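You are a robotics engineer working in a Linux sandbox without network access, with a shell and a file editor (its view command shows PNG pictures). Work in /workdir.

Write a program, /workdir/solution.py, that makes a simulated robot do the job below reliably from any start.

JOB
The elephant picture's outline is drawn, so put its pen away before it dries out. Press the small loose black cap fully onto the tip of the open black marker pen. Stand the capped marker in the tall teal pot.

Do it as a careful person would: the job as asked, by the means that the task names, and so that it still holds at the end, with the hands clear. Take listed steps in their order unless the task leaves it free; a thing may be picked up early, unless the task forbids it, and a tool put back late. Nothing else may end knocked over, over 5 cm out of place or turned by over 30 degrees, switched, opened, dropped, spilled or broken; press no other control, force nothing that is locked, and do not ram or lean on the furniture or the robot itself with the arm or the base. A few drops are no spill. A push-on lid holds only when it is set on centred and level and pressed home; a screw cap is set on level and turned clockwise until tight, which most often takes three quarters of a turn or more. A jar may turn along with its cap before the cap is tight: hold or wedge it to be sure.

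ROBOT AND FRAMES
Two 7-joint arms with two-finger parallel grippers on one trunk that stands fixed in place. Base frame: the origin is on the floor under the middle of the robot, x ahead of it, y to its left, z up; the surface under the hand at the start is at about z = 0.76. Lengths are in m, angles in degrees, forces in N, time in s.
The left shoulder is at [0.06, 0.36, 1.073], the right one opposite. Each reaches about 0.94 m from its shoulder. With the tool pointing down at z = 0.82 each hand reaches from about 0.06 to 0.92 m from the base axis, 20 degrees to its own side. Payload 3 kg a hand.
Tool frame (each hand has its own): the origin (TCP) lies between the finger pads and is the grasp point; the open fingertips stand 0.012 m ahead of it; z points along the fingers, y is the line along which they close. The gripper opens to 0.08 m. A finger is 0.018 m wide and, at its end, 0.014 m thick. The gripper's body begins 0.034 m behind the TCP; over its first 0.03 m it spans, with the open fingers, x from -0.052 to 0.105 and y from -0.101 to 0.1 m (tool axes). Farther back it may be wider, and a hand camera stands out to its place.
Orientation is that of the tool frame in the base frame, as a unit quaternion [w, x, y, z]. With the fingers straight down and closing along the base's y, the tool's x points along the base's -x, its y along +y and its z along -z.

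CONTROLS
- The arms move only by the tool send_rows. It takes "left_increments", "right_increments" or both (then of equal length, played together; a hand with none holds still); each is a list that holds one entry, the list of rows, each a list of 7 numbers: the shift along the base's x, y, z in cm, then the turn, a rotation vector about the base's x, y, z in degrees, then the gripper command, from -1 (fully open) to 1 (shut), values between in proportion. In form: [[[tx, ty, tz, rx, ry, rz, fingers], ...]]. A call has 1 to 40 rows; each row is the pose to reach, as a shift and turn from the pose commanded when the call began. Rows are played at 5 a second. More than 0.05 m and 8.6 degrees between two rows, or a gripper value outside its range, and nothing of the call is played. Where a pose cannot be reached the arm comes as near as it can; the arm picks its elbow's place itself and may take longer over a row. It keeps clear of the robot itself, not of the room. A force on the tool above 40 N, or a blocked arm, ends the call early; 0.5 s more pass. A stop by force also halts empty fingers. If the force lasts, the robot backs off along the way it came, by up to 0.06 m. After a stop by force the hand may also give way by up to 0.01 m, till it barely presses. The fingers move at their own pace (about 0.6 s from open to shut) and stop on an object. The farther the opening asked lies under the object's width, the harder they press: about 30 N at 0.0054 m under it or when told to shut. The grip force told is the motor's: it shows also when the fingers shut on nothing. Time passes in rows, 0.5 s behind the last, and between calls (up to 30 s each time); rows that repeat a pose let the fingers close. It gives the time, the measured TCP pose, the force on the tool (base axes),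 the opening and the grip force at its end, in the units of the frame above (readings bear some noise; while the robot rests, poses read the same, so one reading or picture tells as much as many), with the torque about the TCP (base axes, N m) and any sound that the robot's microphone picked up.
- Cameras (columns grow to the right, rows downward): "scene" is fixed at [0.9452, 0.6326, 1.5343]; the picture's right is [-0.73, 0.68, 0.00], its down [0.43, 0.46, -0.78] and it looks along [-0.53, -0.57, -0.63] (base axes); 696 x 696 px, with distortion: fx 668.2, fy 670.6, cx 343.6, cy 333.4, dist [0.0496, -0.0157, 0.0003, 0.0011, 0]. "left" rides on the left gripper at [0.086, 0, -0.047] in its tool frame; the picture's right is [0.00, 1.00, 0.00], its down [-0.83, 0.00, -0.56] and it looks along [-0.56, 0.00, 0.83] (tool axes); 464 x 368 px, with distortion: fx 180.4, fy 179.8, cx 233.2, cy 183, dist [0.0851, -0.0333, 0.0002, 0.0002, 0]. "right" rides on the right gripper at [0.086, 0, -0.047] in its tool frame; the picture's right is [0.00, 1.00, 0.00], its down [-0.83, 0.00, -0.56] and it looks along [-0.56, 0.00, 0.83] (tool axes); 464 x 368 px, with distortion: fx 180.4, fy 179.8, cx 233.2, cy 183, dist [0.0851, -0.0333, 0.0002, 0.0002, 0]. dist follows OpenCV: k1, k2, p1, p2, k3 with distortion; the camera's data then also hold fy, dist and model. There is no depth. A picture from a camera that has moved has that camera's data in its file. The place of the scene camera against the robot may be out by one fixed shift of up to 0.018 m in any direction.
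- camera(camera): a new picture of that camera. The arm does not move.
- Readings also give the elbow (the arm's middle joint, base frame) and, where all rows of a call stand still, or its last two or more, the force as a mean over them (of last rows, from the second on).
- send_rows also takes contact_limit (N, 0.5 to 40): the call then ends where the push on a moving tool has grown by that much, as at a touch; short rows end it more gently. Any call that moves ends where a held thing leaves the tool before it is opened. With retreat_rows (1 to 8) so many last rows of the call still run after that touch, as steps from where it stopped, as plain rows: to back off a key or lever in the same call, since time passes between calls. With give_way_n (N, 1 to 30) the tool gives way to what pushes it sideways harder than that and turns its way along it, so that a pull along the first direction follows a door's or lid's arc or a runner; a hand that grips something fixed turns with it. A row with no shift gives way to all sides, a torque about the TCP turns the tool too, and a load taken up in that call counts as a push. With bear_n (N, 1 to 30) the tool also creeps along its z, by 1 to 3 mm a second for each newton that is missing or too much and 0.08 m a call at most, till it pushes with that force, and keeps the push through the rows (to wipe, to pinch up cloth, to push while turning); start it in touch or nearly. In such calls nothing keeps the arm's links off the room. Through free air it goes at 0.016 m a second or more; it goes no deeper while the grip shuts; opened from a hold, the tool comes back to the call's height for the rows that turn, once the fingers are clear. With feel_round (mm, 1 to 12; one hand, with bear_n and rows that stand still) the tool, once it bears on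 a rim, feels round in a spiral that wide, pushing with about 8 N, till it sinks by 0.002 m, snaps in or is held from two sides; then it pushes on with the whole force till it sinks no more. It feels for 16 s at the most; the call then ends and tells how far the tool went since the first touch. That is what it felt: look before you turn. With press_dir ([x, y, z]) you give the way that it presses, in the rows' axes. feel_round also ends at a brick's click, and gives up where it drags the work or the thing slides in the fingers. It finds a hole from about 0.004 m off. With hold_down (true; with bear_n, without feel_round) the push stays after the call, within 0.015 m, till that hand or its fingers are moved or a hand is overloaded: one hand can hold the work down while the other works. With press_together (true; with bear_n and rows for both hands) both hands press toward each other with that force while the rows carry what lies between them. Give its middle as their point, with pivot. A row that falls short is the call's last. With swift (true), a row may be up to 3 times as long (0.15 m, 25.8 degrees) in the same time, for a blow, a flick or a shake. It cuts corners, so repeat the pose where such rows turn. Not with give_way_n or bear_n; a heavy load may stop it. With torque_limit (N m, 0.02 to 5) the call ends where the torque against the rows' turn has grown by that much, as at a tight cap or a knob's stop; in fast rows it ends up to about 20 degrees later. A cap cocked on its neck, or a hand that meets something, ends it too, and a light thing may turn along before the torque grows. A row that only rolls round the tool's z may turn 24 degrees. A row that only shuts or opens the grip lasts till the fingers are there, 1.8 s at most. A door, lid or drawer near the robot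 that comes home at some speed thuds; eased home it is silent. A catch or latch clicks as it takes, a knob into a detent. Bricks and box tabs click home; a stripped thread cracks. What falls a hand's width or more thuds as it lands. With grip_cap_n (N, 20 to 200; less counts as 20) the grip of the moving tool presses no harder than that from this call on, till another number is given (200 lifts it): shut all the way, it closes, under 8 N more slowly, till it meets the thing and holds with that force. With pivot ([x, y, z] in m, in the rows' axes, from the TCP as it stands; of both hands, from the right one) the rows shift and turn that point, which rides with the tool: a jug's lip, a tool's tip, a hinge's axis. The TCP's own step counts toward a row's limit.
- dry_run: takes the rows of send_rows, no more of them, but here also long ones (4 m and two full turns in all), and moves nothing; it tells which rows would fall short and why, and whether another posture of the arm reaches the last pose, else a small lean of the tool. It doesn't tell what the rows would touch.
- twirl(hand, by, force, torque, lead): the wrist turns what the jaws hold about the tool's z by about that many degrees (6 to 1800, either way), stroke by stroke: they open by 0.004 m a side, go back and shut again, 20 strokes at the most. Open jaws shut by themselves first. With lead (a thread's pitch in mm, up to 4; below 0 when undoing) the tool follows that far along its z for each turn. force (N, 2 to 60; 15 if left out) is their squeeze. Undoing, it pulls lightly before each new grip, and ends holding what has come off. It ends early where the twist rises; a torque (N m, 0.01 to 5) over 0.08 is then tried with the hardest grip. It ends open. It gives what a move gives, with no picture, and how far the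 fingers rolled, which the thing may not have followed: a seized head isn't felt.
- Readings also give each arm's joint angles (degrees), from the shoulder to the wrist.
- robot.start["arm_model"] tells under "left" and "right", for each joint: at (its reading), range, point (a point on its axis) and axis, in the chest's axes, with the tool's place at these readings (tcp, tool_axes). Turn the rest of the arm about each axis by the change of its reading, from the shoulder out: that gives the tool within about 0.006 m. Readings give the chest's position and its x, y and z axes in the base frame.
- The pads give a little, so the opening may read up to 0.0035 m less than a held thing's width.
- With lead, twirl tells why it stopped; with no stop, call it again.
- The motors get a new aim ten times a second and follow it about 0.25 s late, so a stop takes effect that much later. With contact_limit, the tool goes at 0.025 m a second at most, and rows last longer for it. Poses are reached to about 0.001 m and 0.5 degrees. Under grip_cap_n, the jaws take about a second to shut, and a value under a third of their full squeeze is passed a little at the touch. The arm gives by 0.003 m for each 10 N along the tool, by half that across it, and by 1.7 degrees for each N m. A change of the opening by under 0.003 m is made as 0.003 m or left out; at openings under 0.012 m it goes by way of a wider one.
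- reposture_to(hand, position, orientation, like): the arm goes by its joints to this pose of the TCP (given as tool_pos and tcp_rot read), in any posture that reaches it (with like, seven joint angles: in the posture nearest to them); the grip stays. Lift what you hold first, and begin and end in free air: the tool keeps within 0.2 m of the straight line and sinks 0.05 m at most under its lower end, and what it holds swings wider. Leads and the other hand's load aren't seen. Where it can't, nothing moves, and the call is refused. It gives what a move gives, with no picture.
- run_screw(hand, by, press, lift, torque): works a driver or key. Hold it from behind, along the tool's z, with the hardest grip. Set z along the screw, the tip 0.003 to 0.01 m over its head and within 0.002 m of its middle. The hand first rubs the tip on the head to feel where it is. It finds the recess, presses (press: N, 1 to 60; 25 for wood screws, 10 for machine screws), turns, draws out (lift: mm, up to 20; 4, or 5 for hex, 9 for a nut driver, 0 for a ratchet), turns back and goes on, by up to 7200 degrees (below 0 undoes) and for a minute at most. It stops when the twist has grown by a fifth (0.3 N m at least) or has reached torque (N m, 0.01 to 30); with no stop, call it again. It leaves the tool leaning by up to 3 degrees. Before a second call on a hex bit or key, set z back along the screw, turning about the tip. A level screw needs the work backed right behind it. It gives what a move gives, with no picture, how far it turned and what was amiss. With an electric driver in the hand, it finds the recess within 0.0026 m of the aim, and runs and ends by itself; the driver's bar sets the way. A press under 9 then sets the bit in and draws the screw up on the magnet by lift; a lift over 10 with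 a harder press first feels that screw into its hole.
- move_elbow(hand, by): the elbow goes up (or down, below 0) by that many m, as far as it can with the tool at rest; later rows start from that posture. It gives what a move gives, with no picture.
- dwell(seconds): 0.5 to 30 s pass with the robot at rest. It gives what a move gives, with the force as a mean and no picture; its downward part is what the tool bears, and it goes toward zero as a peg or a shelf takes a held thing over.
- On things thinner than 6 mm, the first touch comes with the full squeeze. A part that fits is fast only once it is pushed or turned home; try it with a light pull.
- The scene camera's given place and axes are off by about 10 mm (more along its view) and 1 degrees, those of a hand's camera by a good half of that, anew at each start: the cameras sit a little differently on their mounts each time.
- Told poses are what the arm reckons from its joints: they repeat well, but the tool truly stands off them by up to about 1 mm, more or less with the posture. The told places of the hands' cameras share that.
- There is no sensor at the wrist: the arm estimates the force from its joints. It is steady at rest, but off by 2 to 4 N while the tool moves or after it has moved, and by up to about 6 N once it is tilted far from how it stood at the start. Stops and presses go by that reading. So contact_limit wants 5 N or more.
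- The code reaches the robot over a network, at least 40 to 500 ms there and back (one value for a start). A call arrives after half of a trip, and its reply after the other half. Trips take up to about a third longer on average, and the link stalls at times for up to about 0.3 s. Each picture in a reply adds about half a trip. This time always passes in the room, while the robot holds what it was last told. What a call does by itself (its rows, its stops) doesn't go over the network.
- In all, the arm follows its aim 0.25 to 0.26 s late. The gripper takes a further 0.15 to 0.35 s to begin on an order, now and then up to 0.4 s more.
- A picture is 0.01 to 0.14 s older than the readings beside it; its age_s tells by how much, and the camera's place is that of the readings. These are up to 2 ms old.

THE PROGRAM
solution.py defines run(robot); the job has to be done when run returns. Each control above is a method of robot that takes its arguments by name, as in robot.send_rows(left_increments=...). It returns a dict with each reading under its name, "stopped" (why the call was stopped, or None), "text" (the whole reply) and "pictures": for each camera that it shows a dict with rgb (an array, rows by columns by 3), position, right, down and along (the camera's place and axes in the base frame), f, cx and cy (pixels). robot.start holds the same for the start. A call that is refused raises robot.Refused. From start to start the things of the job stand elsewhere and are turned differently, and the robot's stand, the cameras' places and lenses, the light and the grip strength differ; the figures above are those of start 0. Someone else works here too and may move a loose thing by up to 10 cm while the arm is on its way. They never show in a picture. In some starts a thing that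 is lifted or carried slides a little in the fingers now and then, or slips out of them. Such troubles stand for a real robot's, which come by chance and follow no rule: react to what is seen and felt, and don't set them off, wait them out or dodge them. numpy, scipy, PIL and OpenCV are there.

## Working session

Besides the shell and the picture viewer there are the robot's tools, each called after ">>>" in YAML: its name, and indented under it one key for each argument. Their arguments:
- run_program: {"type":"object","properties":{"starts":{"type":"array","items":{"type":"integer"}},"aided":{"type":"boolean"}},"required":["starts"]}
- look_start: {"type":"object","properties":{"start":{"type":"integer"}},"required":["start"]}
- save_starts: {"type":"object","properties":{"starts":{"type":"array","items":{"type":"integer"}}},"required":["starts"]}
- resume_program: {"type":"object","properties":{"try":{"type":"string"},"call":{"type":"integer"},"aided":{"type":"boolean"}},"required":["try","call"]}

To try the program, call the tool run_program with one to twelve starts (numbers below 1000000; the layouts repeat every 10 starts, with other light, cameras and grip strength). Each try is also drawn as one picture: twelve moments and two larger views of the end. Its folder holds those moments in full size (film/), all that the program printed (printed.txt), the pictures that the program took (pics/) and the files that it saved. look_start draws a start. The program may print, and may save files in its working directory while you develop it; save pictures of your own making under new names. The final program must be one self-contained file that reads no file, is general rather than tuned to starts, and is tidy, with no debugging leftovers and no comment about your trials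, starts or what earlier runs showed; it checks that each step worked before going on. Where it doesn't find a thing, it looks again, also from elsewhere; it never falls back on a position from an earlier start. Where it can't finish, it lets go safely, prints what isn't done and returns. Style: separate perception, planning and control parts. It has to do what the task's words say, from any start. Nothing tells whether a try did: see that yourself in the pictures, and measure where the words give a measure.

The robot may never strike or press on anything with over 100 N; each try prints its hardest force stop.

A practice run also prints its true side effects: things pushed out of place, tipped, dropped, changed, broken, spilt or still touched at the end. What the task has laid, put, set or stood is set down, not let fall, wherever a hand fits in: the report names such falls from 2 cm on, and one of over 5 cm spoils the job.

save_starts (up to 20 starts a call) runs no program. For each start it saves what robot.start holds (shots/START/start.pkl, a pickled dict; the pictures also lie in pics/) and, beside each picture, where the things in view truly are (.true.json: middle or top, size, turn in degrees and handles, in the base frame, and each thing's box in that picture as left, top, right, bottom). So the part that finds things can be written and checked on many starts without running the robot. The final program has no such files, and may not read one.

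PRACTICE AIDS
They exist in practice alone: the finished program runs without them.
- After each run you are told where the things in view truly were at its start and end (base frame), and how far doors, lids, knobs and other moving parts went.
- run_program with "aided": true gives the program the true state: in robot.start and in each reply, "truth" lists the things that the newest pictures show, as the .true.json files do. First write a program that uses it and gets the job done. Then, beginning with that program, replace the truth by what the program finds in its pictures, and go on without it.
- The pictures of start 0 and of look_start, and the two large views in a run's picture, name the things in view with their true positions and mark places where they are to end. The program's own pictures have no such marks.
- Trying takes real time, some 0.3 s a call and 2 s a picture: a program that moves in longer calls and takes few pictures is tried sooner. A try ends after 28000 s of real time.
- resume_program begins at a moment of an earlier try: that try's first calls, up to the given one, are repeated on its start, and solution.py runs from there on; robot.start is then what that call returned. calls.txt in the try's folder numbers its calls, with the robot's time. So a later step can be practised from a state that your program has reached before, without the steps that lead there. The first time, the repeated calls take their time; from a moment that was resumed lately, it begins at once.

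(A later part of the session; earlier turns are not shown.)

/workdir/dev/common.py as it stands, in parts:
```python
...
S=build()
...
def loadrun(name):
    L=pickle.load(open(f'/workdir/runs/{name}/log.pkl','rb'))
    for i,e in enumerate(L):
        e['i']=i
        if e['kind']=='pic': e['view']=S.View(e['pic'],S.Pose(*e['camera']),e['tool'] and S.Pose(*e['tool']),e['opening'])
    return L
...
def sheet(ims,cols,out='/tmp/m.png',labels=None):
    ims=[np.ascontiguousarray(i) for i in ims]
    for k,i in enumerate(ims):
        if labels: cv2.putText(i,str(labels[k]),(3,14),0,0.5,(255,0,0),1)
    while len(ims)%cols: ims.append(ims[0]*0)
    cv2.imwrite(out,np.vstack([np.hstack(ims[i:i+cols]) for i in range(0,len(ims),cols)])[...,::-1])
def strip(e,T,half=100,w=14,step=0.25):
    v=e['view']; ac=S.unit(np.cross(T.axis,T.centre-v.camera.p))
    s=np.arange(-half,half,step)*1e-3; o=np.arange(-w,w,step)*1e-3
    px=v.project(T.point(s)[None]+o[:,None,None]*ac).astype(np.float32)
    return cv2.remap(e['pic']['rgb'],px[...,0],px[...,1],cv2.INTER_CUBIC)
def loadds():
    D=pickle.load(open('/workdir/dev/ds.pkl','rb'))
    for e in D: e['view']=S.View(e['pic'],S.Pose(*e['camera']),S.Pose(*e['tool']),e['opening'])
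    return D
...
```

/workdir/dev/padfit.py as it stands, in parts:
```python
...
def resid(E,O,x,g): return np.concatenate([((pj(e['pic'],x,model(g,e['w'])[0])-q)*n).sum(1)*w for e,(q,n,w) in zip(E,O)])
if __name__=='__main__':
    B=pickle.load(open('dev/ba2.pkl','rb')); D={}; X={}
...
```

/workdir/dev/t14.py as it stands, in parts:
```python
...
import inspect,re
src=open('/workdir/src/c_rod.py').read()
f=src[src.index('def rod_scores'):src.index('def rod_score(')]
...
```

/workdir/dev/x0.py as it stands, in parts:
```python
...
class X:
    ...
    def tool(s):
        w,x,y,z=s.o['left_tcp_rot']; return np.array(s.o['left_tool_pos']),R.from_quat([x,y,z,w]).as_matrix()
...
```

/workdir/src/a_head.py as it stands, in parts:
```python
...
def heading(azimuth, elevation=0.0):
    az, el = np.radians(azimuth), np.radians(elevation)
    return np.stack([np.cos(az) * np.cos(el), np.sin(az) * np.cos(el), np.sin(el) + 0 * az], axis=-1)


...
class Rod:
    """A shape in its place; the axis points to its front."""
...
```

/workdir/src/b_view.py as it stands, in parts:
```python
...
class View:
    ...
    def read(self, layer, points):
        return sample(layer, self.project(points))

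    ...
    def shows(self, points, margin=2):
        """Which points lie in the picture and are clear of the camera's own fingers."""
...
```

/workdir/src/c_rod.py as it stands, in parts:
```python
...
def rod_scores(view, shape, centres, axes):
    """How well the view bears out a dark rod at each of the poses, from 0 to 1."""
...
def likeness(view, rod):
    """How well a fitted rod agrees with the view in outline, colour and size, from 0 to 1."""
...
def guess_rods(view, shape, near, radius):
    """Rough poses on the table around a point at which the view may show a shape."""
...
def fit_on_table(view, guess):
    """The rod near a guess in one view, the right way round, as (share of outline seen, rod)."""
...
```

View /workdir/runs/043_start912047/film.png

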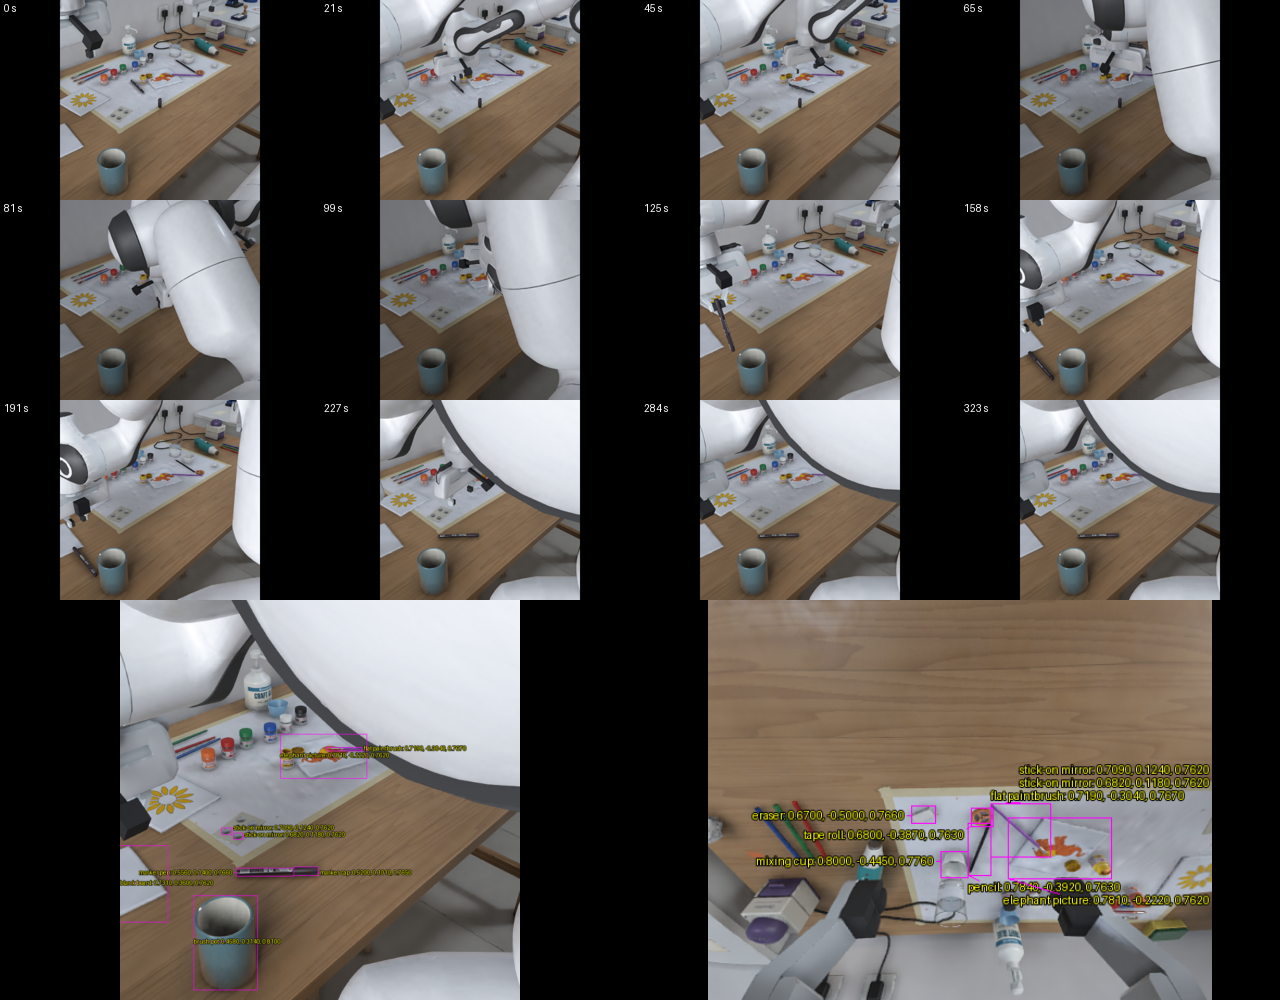

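```bash
cd /workdir; cat src/b_view.py src/c_rod.py
```

```text
# ====================================================================== perception

def told_pose(picture):
    axes = np.column_stack([picture["right"], picture["down"], picture["along"]])
    return Pose(np.array(picture["position"], float), Rotation.from_matrix(axes).as_matrix())


def sample(layer, pixels):
    return map_coordinates(layer, [pixels[..., 1], pixels[..., 0]], order=1, mode="nearest")


class View:
    """A picture and the pose of its camera; from a hand, also the tool's pose and opening."""

    def __init__(self, picture, camera, tool=None, opening=None):
        self.camera, self.tool, self.opening = camera, tool, opening
        self.focal = np.array([picture["f"], picture.get("fy", picture["f"])])
        self.middle = np.array([picture["cx"], picture["cy"]])
        self.distortion = picture.get("dist", [0.0] * 5)
        rgb = cv2.GaussianBlur(picture["rgb"].astype(np.float32), (0, 0), 0.6)
        log_rgb = np.log(rgb + 10)
        red, green, blue = np.moveaxis(log_rgb, 2, 0)
        # Warm colour counts as light, so that black stands out on wood as it does on paper.
        self.light = rgb.mean(axis=2) + 1.2 * np.maximum(rgb[..., 0] - rgb[..., 2], 0)
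        self.log_light = np.log(self.light + 10)
        self.paint = np.maximum(blue - np.minimum(red, green), red - green - 0.45)
        self.teal = (green + blue) / 2 - red
        self.contrast = cv2.morphologyEx(log_rgb, cv2.MORPH_GRADIENT, np.ones((5, 5))).max(axis=2)

    def lens(self, local):
        """Pixels of points that are given in the camera's axes."""
        k1, k2, p1, p2 = self.distortion[:4]
        depth = np.maximum(local[..., 2], 1e-4)
        u, v = local[..., 0] / depth, local[..., 1] / depth
        r2 = np.minimum(u * u + v * v, 3.0)
        gain = 1 + k1 * r2 + k2 * r2 * r2
        bent = np.stack([u * gain + 2 * p1 * u * v + p2 * (r2 + 2 * u * u),
                         v * gain + 2 * p2 * u * v + p1 * (r2 + 2 * v * v)], axis=-1)
        return bent * self.focal + self.middle

    def project(self, points):
        return self.lens((points - self.camera.p) @ self.camera.R)

    def read(self, layer, points):
        return sample(layer, self.project(points))

    def pixel_size(self, points):
        return np.maximum((points - self.camera.p) @ self.camera.R[:, 2], 0.02) / self.focal[0]

    def shows(self, points, margin=2):
        """Which points lie in the picture and are clear of the camera's own fingers."""
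        pixels = self.project(points)
        size = np.array(self.light.shape[::-1])
        seen = ((pixels >= margin) & (pixels <= size - 1 - margin)).all(axis=-1)
        if self.tool is None:
            return seen
        into_tool = self.tool.inverse()
        eye = into_tool.apply(self.camera.p)
        rays = into_tool.apply(points) - eye
        crossing = eye + rays * ((9 * MM - eye[0]) / np.minimum(rays[..., :1], -1e-6))
        over_tips = crossing[..., 2] > 14 * MM
        far_side = crossing[..., 1] + 0.25 * (crossing[..., 1] - eye[1])
        in_gap = np.maximum(abs(crossing[..., 1]), abs(far_side)) < self.opening / 2 - 8 * MM
        return seen & (over_tips | in_gap)

    def edges(self, pixels, normals, reach):
        """The strongest step from dark to light along each normal, and its contrast."""
        steps = np.arange(-reach - 1, reach + 1.01, 0.25)
        profile = sample(self.light, pixels[:, None] + normals[:, None] * steps[:, None])
        rise, steps = profile[:, 8:] - profile[:, :-8], steps[4:-4]
        best, height = steps[rise.argmax(axis=1)], rise.max(axis=1)
        weight = np.maximum(rise - 0.6 * height[:, None], 0) * (abs(steps - best[:, None]) < 1.6)
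        offset = weight @ steps / np.maximum(weight.sum(axis=1), 1e-9)
        return pixels + normals * offset[:, None], height * (abs(best) < reach)


def image_normals(pixels, ahead, outside):
    """Unit normals of outlines that run from pixels to ahead, pointing toward outside."""
    tangent = unit(ahead - pixels)
    outward = outside - pixels
    return unit(outward - tangent * (outward * tangent).sum(axis=-1, keepdims=True))


class HandCamera:
    """Finds where a hand's camera truly sits from the dark finger pads in its pictures."""

    # Outline of a pad in the tool's axes; y is counted from the pad's gripping face.
    PAD = np.array([[9, 2, 10.7], [9, 9.25, 10.7], [9, 9.22, -3.54],
                    [-5.8, 7.2, -5.54], [-5.8, 2, -5.54]]) * MM

    def __init__(self, picture, tool):
        self.told_mount = tool.inverse() * told_pose(picture)
        self.mount = self.told_mount

    def view(self, picture, opening):
        tool = told_pose(picture) * self.told_mount.inverse()
        return View(picture, tool * self.mount, tool, opening)

    def _pad_outline(self, view):
        corners = self.PAD + [0, view.opening / 2, 0]
        sides = np.repeat(np.diff(corners, axis=0), 5, axis=0)
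        share = np.tile(np.linspace(0.2, 0.8, 5), len(corners) - 1)[:, None]
        points = np.repeat(corners[:-1], 5, axis=0) + sides * share
        mirror = np.array([1, -1, 1])
        points, sides = np.r_[points, points * mirror], np.r_[sides, -sides * mirror]
        into_camera = self.mount.inverse()
        pixels = view.lens(into_camera.apply(points))
        tangent = unit(view.lens(into_camera.apply(points + 0.01 * sides)) - pixels)
        return points, pixels, np.column_stack([tangent[:, 1], -tangent[:, 0]])

    def _mount(self, change):
        return Pose(self.told_mount.p + change[:3] * MM, turn(change[3:]) @ self.told_mount.R)

    def calibrate(self, views):
        """Fit the mount to views of the empty hand; returns the share of the outline found."""
        self.mount = self.told_mount
        shifts = np.array(list(product(np.arange(-24, 25, 2.0), repeat=3)))
        contrast = 0
        for view in views:
            points, _, normals = self._pad_outline(view)
            pixels = view.lens((points - self.mount.p - shifts[:, None] * MM) @ self.mount.R)
            step = (sample(view.log_light, pixels + 3 * normals)
                    - sample(view.log_light, pixels - 3 * normals))
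            contrast = contrast + np.clip(step, -0.5, 0.5).mean(axis=1)
        change = np.r_[shifts[np.argmax(contrast)], 0, 0, 0]
        for reach in (4, 3, 2):
            self.mount, found = self._mount(change), []
            for view in views:
                points, pixels, normals = self._pad_outline(view)
                edges, height = view.edges(pixels, normals, reach)
                found.append((view, points[height > 12], edges[height > 12], normals[height > 12]))

            def misfit(x):
                into_camera = self._mount(x).inverse()
                return np.concatenate([((view.lens(into_camera.apply(points)) - edges) * normals)
                                       .sum(axis=1) for view, points, edges, normals in found])

            change = least_squares(lambda x: np.r_[soften(misfit(x), 0.4), x[3:] / 0.15],
                                   change).x
        self.mount = self._mount(change)
        for view in views:
            view.camera = view.tool * self.mount
        return np.sum(abs(misfit(change)) < 0.7) / (40 * len(views))


def soften(errors, scale):
    """Residuals whose squares make a Cauchy loss."""
    return np.sign(errors) * scale * np.sqrt(np.log1p((errors / scale) ** 2))


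def outline_points(eye, shape, centre, axis, stations):
    """A rod's silhouette as seen from eye: points, outward directions and directions along it.

    First come the two flanks at the stations, then five points on the rear and on the front.
    Centres and axes may be given in rows, for many poses at once.
    """
    centre, axis = centre[..., None, :], axis[..., None, :]

    def dot(a, b):
        return (a * b).sum(axis=-1, keepdims=True)

    to_eye = eye - centre - axis * dot(eye - centre, axis)
    toward = unit(to_eye)
    across = np.cross(axis, toward)
    radii = shape.radius(stations)[:, None]
    sine = np.minimum(radii / np.maximum(dot(to_eye, toward), 1e-6), 0.9)
    parts = []
    for side in (-1, 1):
        outward = side * across * np.sqrt(1 - sine ** 2) + toward * sine
        parts.append((centre + stations[:, None] * axis + radii * outward, outward, axis + 0 * outward))
    arc = np.radians([-50, -25, 0, 25, 50])[:, None]
    for end, station in ((-1, shape.stations[0]), (1, shape.stations[-1])):
        middle = centre + station * axis
        far = np.where(end * dot(eye - middle, axis) > 0, -toward, toward)
        rim = middle + shape.radius(station) * (np.cos(arc) * far + np.sin(arc) * across)
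        parts.append((rim, end * axis + 0 * rim, np.cos(arc) * across - np.sin(arc) * far))
    return [np.concatenate(part, axis=-2) for part in zip(*parts)]


def outline_stations(shape, span):
    """Stations within a span, close together near the ends."""
    first, last = shape.stations[0], shape.stations[-1]
    near_end = np.array([1, 1.7, 2.4]) * MM
    stations = np.r_[first + 0.6 * MM + near_end, np.arange(first + 5 * MM, last - 4 * MM, 2 * MM),
                     last - near_end]
    return stations[(stations >= span[0]) & (stations <= span[1])]


class Outline:
    """The edges that one view shows of a rod, looked for near the given pose."""

    def __init__(self, view, rod, bulges, reach, span):
        shape = rod.shape
        self.view, self.stations = view, outline_stations(shape, span)
        on_clip = (self.stations > shape.clip[0]) & (self.stations < shape.clip[1])
        self.on_clip = np.r_[np.kron(np.eye(2), on_clip[:, None]), np.zeros((10, 2))]
        points, outward, along = self._points(rod, bulges)
        pixels = view.project(points)
        self.normals = image_normals(pixels, view.project(points + MM * along),
                                     view.project(points + MM * outward))
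        width = 2 * max(shape.radii) / float(view.pixel_size(rod.centre))
        self.edges, height = view.edges(pixels, self.normals, min(reach, 0.6 * width + 1))
        ends = [span[0] <= shape.stations[i] <= span[1] for i in (0, -1)]
        wanted = np.r_[np.ones(2 * len(self.stations), bool), np.repeat(ends, 5)]
        self.seen = wanted & view.shows(points, margin=3)
        self.found = self.seen & (height > 8)

    def _points(self, rod, bulges):
        points, outward, along = outline_points(self.view.camera.p, rod.shape, rod.centre,
                                                rod.axis, self.stations)
        return points + (self.on_clip @ bulges)[:, None] * outward, outward, along

    def misfit(self, rod, bulges):
        pixels = self.view.project(self._points(rod, bulges)[0])
        return ((pixels - self.edges) * self.normals).sum(axis=1)


def clip_line(views, rod, widenings):
    """The line across the rod on which a clip explains how much wider each view shows it."""
    lines = heading(np.arange(0, 180, 5)) @ frame(rod.axis, TOOL_X + 0.1 * TOOL_Y + UP).T
    across = np.array([unit(np.cross(rod.axis, rod.centre - view.camera.p)) for view in views])
    expected = np.maximum(6.9 * abs(lines @ across.T) - 4.1, 0)
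    weights = np.exp(-((expected - widenings / MM) ** 2).sum(axis=1) / 0.5) + 1e-12
    return np.linalg.eigh((lines.T * weights) @ lines)[1][:, -1]


def fit_rod(views, guess, prior, reaches=(5, 3, 2), span=(-1, 1)):
    """Fit a rod's pose to its edges.  prior(rod) gives further residuals, in deviations.

    Returns the rod and, for each view, the share of its outline that lies on an edge.
    """
    tilts = frame(guess.axis, np.eye(3)[np.argmin(abs(guess.axis))])[:, :2]
    has_clip = guess.shape is not PEN

    def unpack(x):
        rod = Rod(guess.shape, guess.centre + x[:3] * MM, unit(guess.axis + tilts @ np.radians(x[3:5])))
        return rod, x[5:].reshape(-1, 2) * MM if has_clip else np.zeros((len(views), 2))

    def residuals(x):
        rod, bulges = unpack(x)
        errors = [soften(o.misfit(rod, b), 0.15 * reach + 0.3)[o.found]
                  for o, b in zip(outlines, bulges)]
        return np.concatenate(errors + [prior(rod), x[:5] / 30, x[5:] / 5])

    count = 2 * len(views) * has_clip
    x = np.r_[np.zeros(5), np.full(count, 0.5)]
    bounds = (np.r_[np.full(5, -np.inf), np.zeros(count)],
              np.r_[np.full(5, np.inf), np.full(count, CLIP_HEIGHT / MM)])
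    for reach in reaches:
        rod, bulges = unpack(x)
        outlines = [Outline(view, rod, b, reach, span) for view, b in zip(views, bulges)]
        x = least_squares(residuals, x, bounds=bounds, max_nfev=20, ftol=1e-4).x
    rod, bulges = unpack(x)
    if has_clip:
        rod.clip = clip_line(views, rod, bulges.sum(axis=1))
    return rod, [np.sum(o.found & (abs(o.misfit(rod, b)) < 1.3)) / max(o.seen.sum(), 12)
                 for o, b in zip(outlines, bulges)]


def edge_scores(view, shape, centres, axes, span=(-1, 1)):
    """For each pose, the mean step from dark to light across the rod's outline."""
    stations = outline_stations(shape, span)[::2]
    points, outward, _ = outline_points(view.camera.p, shape, centres, axes, stations)
    pixels = view.project(points)
    normals = view.project(points + MM * outward) - pixels
    normals = unit(normals) * np.maximum(np.linalg.norm(normals, axis=-1, keepdims=True), 1.3)
    step = sample(view.log_light, pixels + normals) - sample(view.log_light, pixels - normals)
    ends = [span[0] <= shape.stations[i] <= span[1] for i in (0, -1)]
    weights = np.r_[np.ones(2 * len(stations)), np.repeat(ends, 5)]
    return (np.clip(step, -0.2, 0.7) * view.shows(points)) @ weights / weights.sum()


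def settle_on_table(view, rod):
    """The pose near a rod's at which its outline follows the view's edges best."""
    along = unit(at_height(rod.centre - view.camera.p, 0)) if rod.upright else rod.axis
    across = np.cross(UP, along)
    for scale in (1.0, 0.4):
        turns = [0] if rod.upright else range(-3, 4)
        grid = np.array(list(product(range(-4, 5), range(-4, 5), turns))) * scale
        centres = rod.centre + (2.5 * grid[:, :1] * along + 1.2 * grid[:, 1:2] * across) * MM
        axes = unit(rod.axis + grid[:, 2:] * across * 1.2 * MM / rod.shape.front)
        best = np.argmax(edge_scores(view, rod.shape, centres, axes))
        rod = Rod(rod.shape, centres[best], axes[best])
    return rod


def mouth_lead(view, cap):
    """Above 0 if the cap's front is its mouth, going by whether the end in view is a dark hole."""
    to_eye = view.camera.p - cap.centre
    facing = np.sign(cap.axis @ to_eye)
    place = Pose(cap.centre, frame(facing * cap.axis, to_eye))
    disc = np.array([(x, y, 0) for x, y in product(range(-3, 4), repeat=2) if np.hypot(x, y) < 3.2])
    face = min(np.percentile(view.read(view.light, place.apply(disc * MM + z * TOOL_Z)), 25)
               for z in CAP.front + np.array([-MM, 0, MM]))
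    wall = (max(CAP.radii) * heading(np.arange(-40, 41, 10))[:, None]
            + np.outer(np.arange(10, 18) * MM, TOOL_Z))
    body = np.percentile(view.read(view.light, place.apply(wall)), 30)
< truncated lines 298-319 >
...ape.plain, 8)) for end in ends]
    if any(part is None for part in tips + necks):
        return 0.0
    widths = [tip.sum() / max(tip.max(axis=0).mean(), 0.05) + 1 for tip in tips]
    fills = [neck[10:23].mean() + 0.02 for neck in necks]
    narrower = np.log(widths[1] / widths[0])
    return float(np.log(fills[0] / fills[1]) * 0.5 + (narrower if rod.shape is PEN else -narrower))


def resting_height(shape, upright):
    return TABLE + (-shape.stations[0] if upright else max(shape.radii))


def on_table(rod):
    """Prior for a rod that lies or stands on the table, or on something flat on it."""
    rise = (rod.centre[2] - resting_height(rod.shape, rod.upright)) / (1.5 * MM)
    lean = rod.axis[:2] if rod.upright else [rod.axis[2], 0.0]
    return np.r_[rise, np.degrees(lean) / 0.5]


def rod_scores(view, shape, centres, axes):
    """How well the view bears out a dark rod at each of the poses, from 0 to 1."""
    first, last = shape.stations[0], shape.stations[-1]
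    stations = np.linspace(first + 5 * MM, last - 4 * MM, 5 if shape is CAP else 14)
    plain = (stations >= shape.plain[0]) & (stations <= shape.plain[1])
    sight = unit(centres - view.camera.p)
    across = unit(np.cross(axes, sight))[:, None]
    middles = centres[:, None] + stations[:, None] * axes[:, None]
    radii = shape.radius(stations)[:, None]
    blur = 1.5 * view.pixel_size(centres)[:, None, None] + (3 if shape is CAP else 1.5) * MM
    seen = view.shows(middles)

    def darker(dark, light, full=0.5):
        return np.clip((light - dark) / full, 0, 1)

    core = np.stack([view.read(view.log_light, middles + k * radii * across)
                     for k in (-0.75, -0.45, 0, 0.45, 0.75)])
    darkest, both_sides = core.min(axis=0), np.maximum(core[:2].min(axis=0), core[3:].min(axis=0))
    dark = np.where(plain, np.minimum(both_sides, darkest + 0.4), darkest)
    beside = [view.read(view.log_light, middles + k * (radii + blur) * across) for k in (-1, 1)]
    full = np.where(plain, 0.55, 0.4)
    flanks = seen * 0.5 * (darker(dark, np.minimum(*beside), full)
                           + darker(dark, np.mean(beside, axis=0), full))
    score = flanks.sum(axis=1) / np.maximum(seen.sum(axis=1), 0.8 * len(stations))
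    score *= np.sqrt(flanks[:, plain].mean(axis=1))

    tone = np.median(dark[:, plain], axis=1)
    lengthwise = unit(axes - sight * (sight * axes).sum(axis=1, keepdims=True))
    slant = abs((sight * axes).sum(axis=1, keepdims=True))
    ends = []
    for sign, station in ((-1, first), (1, shape.front)):
        past = slant * shape.radius(station) + blur[:, 0] + MM
        point = centres + station * axes + sign * past * lengthwise
        ends.append(np.where(view.shows(point), darker(tone, view.read(view.log_light, point)), 0.6))
    score *= 0.3 + 0.7 * np.minimum(*ends)

    coloured = seen & (view.read(view.paint, middles) > 0.4)
    score *= np.where(coloured.sum(axis=1) > 1, 0.3, 1.0)
    if shape is not CAP:
        label = darker(tone[:, None], core[1:4].max(axis=0))[:, ~plain].mean(axis=1)
        score *= 0.65 + 0.35 * np.minimum(2 * label, 1)
    return score


def likeness(view, rod):
    """How well a fitted rod agrees with the view in outline, colour and size, from 0 to 1."""
    shape, pixel = rod.shape, float(view.pixel_size(rod.centre))
    first, last = shape.stations[0], shape.stations[-1]
    sight = unit(rod.centre - view.camera.p)
    across = unit(np.cross(rod.axis, sight))

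    def band(layer, stations, offsets):
        sideways = np.multiply.outer(np.array(offsets) * MM, across)
        return view.read(layer, rod.point(stations) + sideways[:, None])

    def darkness(stations):
        core = band(view.log_light, stations, np.linspace(-2.5, 2.5, 5)).mean(axis=0)
        beside = band(view.log_light, stations, [-8 - pixel / MM, 8 + pixel / MM]).min(axis=0)
        return np.mean((beside - core) * view.shows(rod.point(stations)))

    body, plain = np.arange(first + 4 * MM, last - 3 * MM, 2 * MM), np.linspace(*shape.plain, 16)
    colour = np.sort(band(view.paint, body, [-2.5, 0, 2.5]).max(axis=0))[-5]
    mottle = np.ptp(np.median(band(view.log_light, plain, np.linspace(-3, 3, 5)), axis=0))
    slant = abs(sight @ rod.axis)
    past = (max(shape.radii) * slant + pixel + np.array([2, 4, 6]) * MM) / np.sqrt(1.01 - slant ** 2)
    overhang = max(darkness(first - past), darkness(last + past)) / max(darkness(plain), 0.2)

    outline = Outline(view, rod, np.zeros(2), 2 + 3 * MM / pixel, (body[0], body[-1]))
    flanks = slice(0, 2 * len(outline.stations))
    narrower = outline.misfit(rod, np.zeros(2))[flanks].reshape(2, -1).sum(axis=0) * pixel / MM
    both = outline.found[flanks].reshape(2, -1).all(axis=0)
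    narrower = np.percentile(narrower[both], 30) if both.sum() > 3 else np.inf

    shifts = np.array([a * across + b * rod.axis
                       for a, b in product(range(-2, 3), (-5, -2.5, 0, 2.5, 5))]) * MM
    return float(rod_scores(view, shape, rod.centre + shifts, rod.axis + 0 * shifts).max()
                 * np.interp(colour, [0.25, 0.5], [1, 0.1])
                 * np.interp(overhang, [0.35, 0.8], [1, 0.1])
                 * np.interp(narrower, [1.2, 2.8], [1, 0.3])
                 * np.interp(mottle * (shape is not PEN), [0.45, 0.8], [1, 0.3]))


def level_grid(near, radius, step, height):
    steps = np.arange(-radius, radius, step)
    x, y = np.meshgrid(near[0] + steps, near[1] + steps, indexing="ij")
    return np.stack([x, y, np.full_like(x, height)], axis=-1)


def dark_spots(view, near, radius, height):
    """Points at this height at which the view shows something dark and narrow."""
    points = level_grid(near, radius, 2.5 * MM, height)
    level = view.read(view.log_light, points)
    darkness = cv2.morphologyEx(level, cv2.MORPH_BLACKHAT, np.ones((15, 15)))
    hollow = level <= cv2.blur(level, (5, 5))
    sharp = (view.pixel_size(points) < 2.8 * MM) & (unit(points - view.camera.p)[..., 2] < -0.45)
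    return points[(darkness > 0.35) & hollow & sharp & view.shows(points)]


def guess_rods(view, shape, near, radius):
    """Rough poses on the table around a point at which the view may show a shape."""
    postures = {PEN: [heading(np.arange(0, 360, 3))],
                MARKER: [heading(np.arange(0, 360, 3)), UP[None]],
                CAP: [heading(np.arange(0, 180, 10)), -UP[None]]}
    for ways in postures[shape]:
        height = resting_height(shape, abs(ways[0, 2]) > 0.5) + np.mean(shape.plain) * ways[0, 2]
        spots = dark_spots(view, near, radius, height)
        spots, axes = np.repeat(spots, len(ways), axis=0), np.tile(ways, (len(spots), 1))
        centres = spots - np.mean(shape.plain) * axes
        ends = [view.read(view.log_light, centres + station * axes) for station in shape.plain]
        keep = np.maximum(*ends) < view.read(view.log_light, spots) + 0.6
        centres, axes = centres[keep], axes[keep]
        scores = np.concatenate([[]] + [rod_scores(view, shape, centres[i:i + 8000], axes[i:i + 8000])
                                        for i in range(0, len(centres), 8000)])
        scores[abs((unit(centres - view.camera.p) * axes).sum(axis=1)) > 0.95] = 0
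        for _ in range(5):
            if not scores.size or scores.max() < 0.3:
                break
            best = np.argmax(scores)
            yield Rod(shape, centres[best], axes[best])
            offsets = centres - centres[best]
            along = np.clip(offsets @ axes[best], -shape.front, shape.front)
            scores[np.linalg.norm(offsets - np.outer(along, axes[best]), axis=1) < 15 * MM] = 0


def fit_on_table(view, guess):
    """The rod near a guess in one view, the right way round, as (share of outline seen, rod)."""
    ways = [settle_on_table(view, guess)]
    if guess.shape is not CAP and not guess.upright:
        ways.append(settle_on_table(view, ways[0].reversed()))
    fits = [fit_rod([view], way, on_table, (3, 2)) for way in ways]
    trust = 3.0 if guess.shape is MARKER else 0.3       # in the outline, against front_lead
    rod, (share,) = max(fits, key=lambda fit: front_lead(view, fit[0]) + trust * fit[1][0])
    if rod.shape is CAP and mouth_lead(view, rod) < 0:
        rod = rod.reversed()
    return share, rod


def find_rods(view, shape, near, radius):
    """What looks like the shape on the table around a point, as (quality, rod), best first."""
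    fits = [fit_on_table(view, guess) for guess in guess_rods(view, shape, near, radius)]
    found = [(share * likeness(view, rod), rod) for share, rod in fits]
    return sorted((item for item in found if item[0] > 0.3), key=lambda item: -item[0])


def ranked_places(views, shape):
    """The distinct places at which the shape may be, those that most views agree on first."""
    found = [item for view in views for item in find_rods(view, shape, *WHOLE_TABLE)]

    def support(rod):
        return sum(quality ** 2 for quality, fellow in found
                   if length(fellow.middle - rod.middle) < 12 * MM and fellow.upright == rod.upright)

    places = []
    for rod in sorted((rod for _, rod in found), key=support, reverse=True):
        if all(length(rod.centre - better) > 0.05 for better in places):
            places.append(rod.centre)
    return places


def confirm_rod(views, found):
    """Of the rods found in the last of these close views, the one that is surely there, or None.

    One view cannot tell how a cap lies or how far off a standing thing is: two have to agree.
    """
    confirmed = []
    for quality, rod in found:
        whole = views[-1].shows(rod.ends).all()
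        if rod.shape is not CAP and not rod.upright:
            confirmed.append((quality * whole, rod))
            continue
        for pair in product(views[:-1], views[-1:]):
            agreed, shares = fit_rod(pair, rod, on_table)
            qualities = [share * likeness(view, agreed) for view, share in zip(pair, shares)]
            if whole and np.all(abs(on_table(agreed)) < 4):
                confirmed.append((np.sqrt(np.prod(qualities)), agreed))
    quality, rod = max(confirmed, key=lambda item: item[0], default=(0, None))
    return rod if quality > 0.5 else None


def fit_held(views, tool, hold, span, play=6 * MM):
    """Measure how a rod lies between the fingers, starting from how it was thought to lie.

    Only the span of stations is looked at; play is how far the rod may have slid lengthwise.
    Returns the rod in the tool's frame and the least share of its outline that a view bore out.
    """
    into_tool, grip = tool.inverse(), -hold.centre @ hold.axis

    def between_pads(rod):
        held = rod.moved(into_tool)
        moved = held.point(grip) - hold.point(grip)
        slide = moved @ hold.axis
        return np.r_[(moved - slide * hold.axis) / (2 * MM), slide / play,
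                     np.degrees(held.axis[1]) / 2]

    best, best_shares = hold, [0.0]
    for slide, pivot in product((0, 1.2 * play, -1.2 * play), (0, 7, -7, 15, -15)):
        slid = Rod(hold.shape, hold.point(slide), hold.axis)
        guess = slid.moved(tool * Pose(np.zeros(3), turn([0, pivot, 0])))
        rod, shares = fit_rod(views, guess, between_pads, (12, 6, 3, 2), span)
        if sum(shares) > sum(best_shares):
            best, best_shares = rod.moved(into_tool), shares
        if min(best_shares) > 0.7:
            break
    return best, min(best_shares)


def clinging_side(view, hold):
    """On which pad of the open fingers, +1 or -1 along the tool's y, a marker has stayed."""
    aside = (view.opening / 2 - max(hold.shape.radii)) * TOOL_Y
    return max((1, -1), key=lambda side: fit_held(
        [view], view.tool, Rod(hold.shape, hold.centre + side * aside, hold.axis), (0, 1))[1])


def stands_in_pot(views, pot):
    """Whether two of the views agree on a marker that rises from the pot's floor over its rim."""
    floor, span = TABLE + 4 * MM, (20 * MM, 1)
    feet = level_grid(pot, 0.028, 7 * MM, floor).reshape(-1, 3)
    feet = feet[np.linalg.norm((feet - pot)[:, :2], axis=1) < 0.03]
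    rims = np.concatenate([pot + heading(np.arange(0, 360, 3)) * (POT_RADIUS - inset * MM)
                           for inset in (6, 9)])
    axes = unit(rims - feet[:, None]).reshape(-1, 3)
    centres = np.repeat(feet, len(rims), axis=0) - MARKER.stations[0] * axes
    scores = []
    for view in views:
        end_on = abs((unit(centres - view.camera.p) * axes).sum(axis=1)) > 0.95
        scores.append(edge_scores(view, MARKER, centres, axes, span) * ~end_on)
    best = np.argmax([2, 1] @ np.sort(scores, axis=0)[-2:])
    rod, shares = fit_rod(views, Rod(MARKER, centres[best], axes[best]),
                          lambda rod: (rod.ends[0, 2:] - floor) / (3 * MM), span=span)
    at_rim = rod.point((POT_RIM - rod.centre[2]) / rod.axis[2])
    return sorted(shares)[-2] > 0.62 and distance_to_pot(at_rim, pot) < POT_RADIUS - 2 * MM


POT_SCORE = 0.42


def find_pot(view, near, radius):
    """The middle of the pot's rim, a thin teal ring, as (score, point)."""
    step, border = 2 * MM, 25
    points = level_grid(near, radius + border * step, step, POT_RIM)
    teal = view.read(view.teal, points)
    seen = view.shows(points) & (view.pixel_size(points) < 2.8 * MM)
    size = len(points) - 2 * border

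    def around(layer, angle, distance):
        i, j = border + np.rint(heading(angle)[:2] * distance / step).astype(int)
        return layer[i:i + size, j:j + size]

    ring, inner, outer = cv2.dilate(teal, np.ones((2, 2)), anchor=(0, 0)), 0, 0
    for angle in range(0, 360, 10):
        rim, shown = around(ring, angle, POT_RADIUS), around(seen, angle, POT_RADIUS)
        inner = inner + shown * np.clip((rim - around(teal, angle, 0.75 * POT_RADIUS)) / 0.12, -1, 1)
        outer = outer + shown * np.clip((rim - around(teal, angle, 1.3 * POT_RADIUS)) / 0.25, 0, 1)
    scores = cv2.blur(np.maximum(inner, 0) * outer / 36 ** 2, (2, 2))
    i, j = np.unravel_index(np.argmax(scores), scores.shape)
    return float(scores[i, j]), points[i + border, j + border]


def clutter(views, patches, *rods):
    """For each patch of table points, how much of it shows edges of other things than the rods.

    The newest view that shows a patch counts; a patch that none shows is taken as full.
    """
    result = np.full(len(patches), np.nan)
    for view in reversed(views):
        todo = np.flatnonzero(np.isnan(result))
        points = patches[todo]
        seen = view.shows(points) & (view.pixel_size(points) < 2.2 * MM)
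        busy = np.clip((view.contrast - 0.25) / 0.5, 0, 1)
        for rod in rods:
            ends = np.clip(view.project(rod.ends), -2000, 2000).astype(int).tolist()
            width = (2 * max(rod.shape.radii) + 4 * MM) / view.pixel_size(rod.centre) + 9
            cv2.line(busy, *map(tuple, ends), 0, int(width))
        shown = seen.mean(axis=1) > 0.9
        result[todo[shown]] = (view.read(busy, points) * seen).mean(axis=1)[shown]
    return np.nan_to_num(result, nan=1.0)
```

```bash
cd /workdir/dev; cat > t1.py <<'EOF'
from common import *
L=loadrun('043_start912047')
E=[e for e in L if e['kind']=='pic' and 215<e['t']<258]
T=S.Rod(S.MARKER,np.array([0.556,0.14,0.7653]),S.heading(137+90))
ims=[]
for e in E:
    v=e['view']; ims.append(e['pic']['rgb'].copy())
    print(e['i'],e['cam'],e['t'],v.tool.p*1000,'ends shown',v.shows(T.ends))
    for g in S.guess_rods(v,S.MARKER,T.centre,0.18):
        sh,r=S.fit_on_table(v,g)
        print('    ',r.centre*1000,r.axis,round(sh,2),round(S.likeness(v,r),2),v.shows(r.ends))
sheet(ims,3,labels=[e['i'] for e in E])
EOF
python3 t1.py
```

```text
32 right 227.2 [536.75 131.2  936.14] ends shown [ True  True]
     [559.54 135.41 765.07] [-0.66 -0.76  0.  ] 0.56 0.12 [ True  True]
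33 right 232.0 [556.7  110.9  936.14] ends shown [ True  True]
     [550.85 130.78 764.35] [ 0.7   0.72 -0.  ] 0.59 0.2 [ True  True]
     [499.29  77.81 765.2 ] [ 0.74  0.68 -0.  ] 0.32 0.08 [ True  True]
34 left 242.0 [ 419.91  199.35 1049.81] ends shown [ True  True]
     [546.71 133.65 765.15] [-0.66 -0.75  0.  ] 0.62 0.23 [ True  True]
35 right 251.5 [531.41 132.94 936.27] ends shown [ True  True]
     [559.61 135.92 765.15] [-0.66 -0.75  0.  ] 0.54 0.13 [ True  True]
36 right 256.2 [550.92 111.8  935.74] ends shown [ True  True]
     [557.95 135.73 764.57] [-0.66 -0.76  0.  ] 0.64 0.25 [ True  True]
```

View /tmp/m.png

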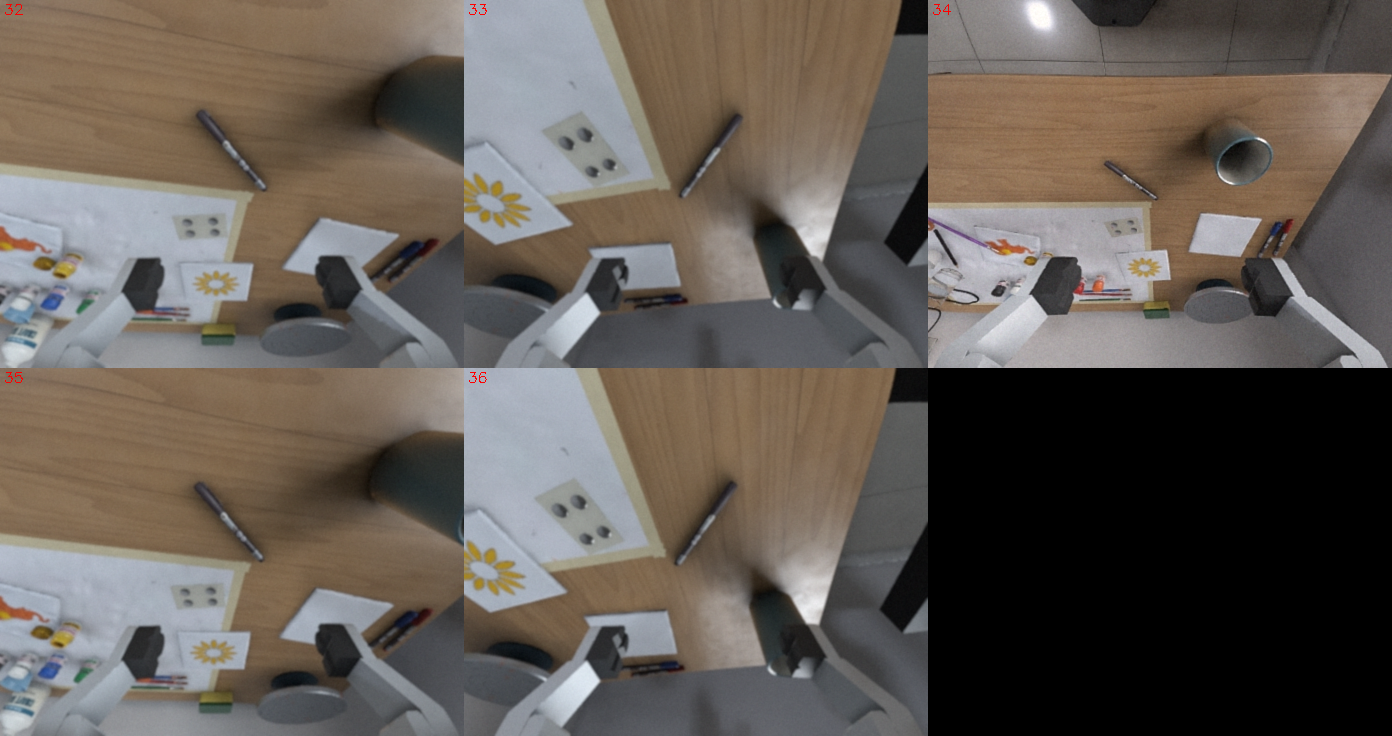

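```bash
cd /workdir/dev; cat > t1.py <<'EOF'
from common import *
import inspect,re
src=open('/workdir/src/c_rod.py').read()
f=src[src.index('def likeness'):src.index('def level_grid')]
f=f[:f.index('    return float(rod_scores')]+"    return dict(score=rod_scores(view, shape, rod.centre + shifts, rod.axis + 0 * shifts).max(),colour=colour,overhang=overhang,narrower=narrower,mottle=mottle)\n"
exec(f.replace('def likeness','def parts'),S.__dict__)
if __name__=='__main__':
    L=loadrun('043_start912047')
    E=[e for e in L if e['kind']=='pic' and 215<e['t']<258]
    T=S.Rod(S.MARKER,np.array([0.556,0.14,0.7653]),S.heading(137+90))
    ims=[]
    for e in E:
        v=e['view']
        g=next(S.guess_rods(v,S.MARKER,T.centre,0.18)); sh,r=S.fit_on_table(v,g)
        print(e['i'],round(sh,2),{k:round(float(x),2) for k,x in S.parts(v,r).items()})
        print('  true',{k:round(float(x),2) for k,x in S.parts(v,T).items()})
        ims.append(strip(e,T,half=90))
        e2=dict(e,pic=dict(rgb=np.repeat(np.clip(v.light,0,255).astype(np.uint8)[...,None],3,2))); ims.append(strip(e2,T,half=90))
    sheet(ims,2)
EOF
python3 t1.py; sed -n '/^def mouth_lead/,/^def resting_height/p' ../src/c_rod.py; ls /workdir/dev
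```

```text
32 0.56 {'score': 0.41, 'colour': 0.06, 'overhang': -0.03, 'narrower': 3.53, 'mottle': 0.21}
  true {'score': 0.5, 'colour': 0.1, 'overhang': -0.0, 'narrower': -3.03, 'mottle': 0.11}
33 0.59 {'score': 0.76, 'colour': 0.09, 'overhang': -0.02, 'narrower': 3.04, 'mottle': 0.51}
  true {'score': 0.9, 'colour': 0.09, 'overhang': -0.01, 'narrower': 3.05, 'mottle': 0.09}
34 0.62 {'score': 0.51, 'colour': 0.05, 'overhang': 0.21, 'narrower': -4.6, 'mottle': 0.73}
  true {'score': 0.77, 'colour': 0.04, 'overhang': 0.09, 'narrower': -3.76, 'mottle': 0.19}
35 0.54 {'score': 0.45, 'colour': 0.05, 'overhang': -0.04, 'narrower': 3.7, 'mottle': 0.15}
  true {'score': 0.52, 'colour': 0.1, 'overhang': -0.01, 'narrower': -2.99, 'mottle': 0.11}
36 0.64 {'score': 0.83, 'colour': 0.07, 'overhang': 0.04, 'narrower': 3.03, 'mottle': 0.23}
  true {'score': 0.89, 'colour': 0.09, 'overhang': -0.03, 'narrower': 3.05, 'mottle': 0.11}
def mouth_lead(view, cap):
    """Above 0 if the cap's front is its mouth, going by whether the end in view is a dark hole."""
    to_eye = view.camera.p - cap.centre
    facing = np.sign(cap.axis @ to_eye)
    place = Pose(cap.centre, frame(facing * cap.axis, to_eye))
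    disc = np.array([(x, y, 0) for x, y in product(range(-3, 4), repeat=2) if np.hypot(x, y) < 3.2])
    face = min(np.percentile(view.read(view.light, place.apply(disc * MM + z * TOOL_Z)), 25)
               for z in CAP.front + np.array([-MM, 0, MM]))
    wall = (max(CAP.radii) * heading(np.arange(-40, 41, 10))[:, None]
            + np.outer(np.arange(10, 18) * MM, TOOL_Z))
    body = np.percentile(view.read(view.light, place.apply(wall)), 30)
    return float(facing * np.log(0.56 * (body + 3) / (face + 3)))


def front_lead(view, rod):
    """How much more the rod's front looks like the front than its rear does; 0 if undecided.

    A pen's front is darker, having no label; without its cap it is also the narrower end.
    """
    if rod.shape is CAP:
        return mouth_lead(view, rod)
    across = unit(np.cross(rod.axis, rod.centre - view.camera.p))
    ends = (rod, rod.reversed())
    offsets = np.arange(-8, 8.1, 0.5)[:, None, None] * MM * across

    def darkness(end, stations):
        points = end.point(stations) + offsets
        level = view.read(view.light, points)
        outside = 0.5 * (level[:3].mean(axis=0) + level[-3:].mean(axis=0))
        return np.clip(1 - level / outside, 0, 1) if view.shows(points[16]).all() else None

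    tips = [darkness(end, rod.shape.stations[-1] - np.array([2, 3, 4, 5]) * MM) for end in ends]
    necks = [darkness(end, np.linspace(*rod.shape.plain, 8)) for end in ends]
    if any(part is None for part in tips + necks):
        return 0.0
    widths = [tip.sum() / max(tip.max(axis=0).mean(), 0.05) + 1 for tip in tips]
    fills = [neck[10:23].mean() + 0.02 for neck in necks]
    narrower = np.log(widths[1] / widths[0])
    return float(np.log(fills[0] / fills[1]) * 0.5 + (narrower if rod.shape is PEN else -narrower))


def resting_height(shape, upright):
ba.pkl
ba.py
ba2.pkl
ba2.py
base0.py
cands.pkl
common.py
ds.pkl
ds.py
ls.py
mont.py
mouth.pkl
pad.pkl
padfit.py
solution_009.py
sub.py
sum.sh
t1.py
t10.py
t11.py
t12.py
t13.py
t14.py
t15.py
t16.py
t17.py
t18.py
t19.py
t2.py
t20.py
t21.py
t22.py
t23.py
t24.py
t25.py
t26.py
t27.py
t28.py
t29.py
t3.py
t30.py
t31.py
t32.py
t33.py
t34.py
t35.py
t36.py
t37.py
t38.py
t4.py
t5.py
t6.py
t7.py
t8.py
t9.py
x0.py
x1.py
```

View /tmp/m.png

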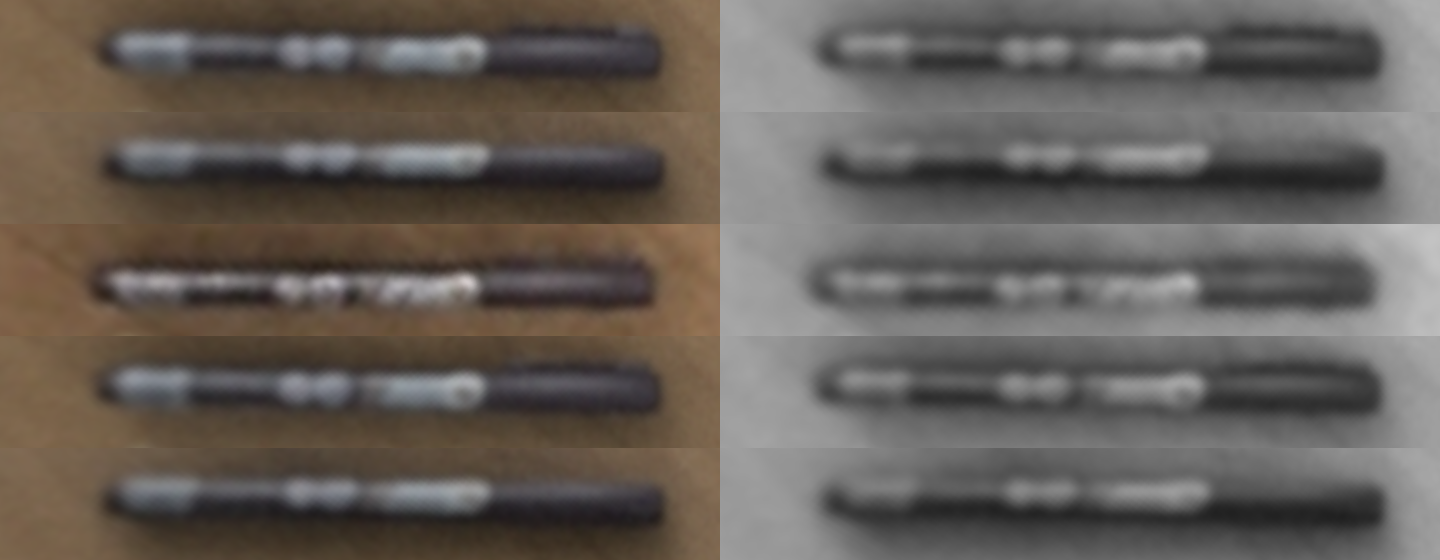

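```bash
cd /workdir/dev; cat ds.py; cat x1.py | head -60; python3 - <<'EOF'
from common import *
D=loadds(); print(len(D)); import collections
print(collections.Counter((e.get('run','')[:3],) for e in D)); print({k:(v if k not in('pic','view') else 0) for k,v in D[0].items()})
EOF
ls /workdir/runs | cut -d_ -f1 | uniq -c | tr '\n' ' '; du -sh /workdir/runs
```

```text
# collect a de-duplicated set of table views with the truth
from common import *
D=[]
def truth(e,last):
    for n in ('marker pen','marker cap'):
        t=tr(e,n)
        t=[x for x in t if n=='marker pen' or not any(u['name'].endswith(' marker pen') and np.linalg.norm(np.array(u['centre'])-x[0])<0.06 for u in e['truth']) and x[0][1]<0.36 and (x[0][2]!=0.766)]
        if t: last[n]=t[0]
    return dict(last)
for s in range(12):
    L,c,st=load005(s,('survey',)); last={}
    for e in L[:3]: truth(e,last)
    for h in S.HANDS: D.append(dict(run=f'5_{s}',i='first'+h,pic=st['pictures'][h],view=c[h].first,T=dict(last)))
    for i,e in enumerate(L):
        T=truth(e,last)
        if e['tag'] in('survey','penhover','caphover'): D.append(dict(run=f'5_{s}',i=i,pic=e['pic'],view=e['view'],T=T))
for r in sys.argv[1:]:
    L=loadrun(r); seen=[]; last={}
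    for e in L[:3]: truth(e,last)
    for e in L:
        if e['kind']!='pic' or e['cam']=='scene': continue
        T=truth(e,last)
        if not('look_out' in e['who'] or 'survey' in e['who']): continue
        p=np.r_[e['view'].camera.p,T.get('marker pen',[[0]*3])[0],T.get('marker cap',[[0]*3])[0]]
        if any(np.linalg.norm(p-q)<0.03 for q in seen): continue
        seen.append(p); D.append(dict(run=r,i=e['i'],pic=e['pic'],view=e['view'],T=T))
for d in D:
    v=d.pop('view'); d['camera']=(v.camera.p,v.camera.R); d['tool']=(v.tool.p,v.tool.R); d['opening']=v.opening
pickle.dump(D,open('ds.pkl','wb')); print(len(D))
import numpy as np
from scipy.spatial.transform import Rotation as R
def run(robot):
    r=robot.start; print(r['text'][:1500])
    def st(tag):
        o=robot.camera(camera='left'); print(tag,[(t['name'],t['centre'],t['tilt']) for t in o['truth'] if t['name'] in('marker pen','brush pot')])
    def go(d,f=0.0,n=3,rot=(0,0,0),**k):
        rows=[[*(np.array(d)*100*(i+1)/n).tolist(),*(np.array(rot)*(i+1)/n).tolist(),f] for i in range(n)]
        o=robot.send_rows(left_increments=[rows],**k); print('  ',o['left_tool_pos'],o['left_opening'],o['left_ft_force'],o['stopped']); return o
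    st('start')
    go([0,0,-0.004]); st('down4')
    go([0,0,-0.004]); st('down8')
    go([0,0,0.02]); st('up')
    go([0,0,0.02]); st('up')
231
Counter({('007',): 89, ('008',): 46, ('5_1',): 24, ('5_0',): 8, ('5_2',): 8, ('5_3',): 8, ('5_4',): 8, ('5_5',): 8, ('5_6',): 8, ('5_7',): 8, ('5_8',): 8, ('5_9',): 8})
{'run': '5_0', 'i': 'firstleft', 'pic': 0, 'T': {'marker pen': ([0.743, -0.079, 0.765], 75.0, 90), 'marker cap': ([0.57, -0.039, 0.781], -90.0, 0)}, 'camera': (array([0.52, 0.31, 1.17]), array([[-0.  ,  0.83,  0.56],
       [ 1.  ,  0.01, -0.  ],
       [-0.01,  0.56, -0.83]])), 'tool': (array([0.6 , 0.32, 1.13]), array([[-1.,  0., -0.],
       [-0.,  1.,  0.],
       [-0., -0., -1.]])), 'opening': 0.0801, 'view': 0}
      1 002       1 003       1 004      12 005       5 006       3 007       4 008       4 009       6 010       6 011       5 012       2 013       4 014       1 015       1 016       1 017       4 018       4 019      10 020       1 021       1 022       1 023       1 024       1 025       1 026       1 027       1 028       1 029       1 030       1 031       1 033       1 034       1 035      10 036       1 037       1 038       1 039       1 040       1 041       1 042       6 043 2.8G	/workdir/runs
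```

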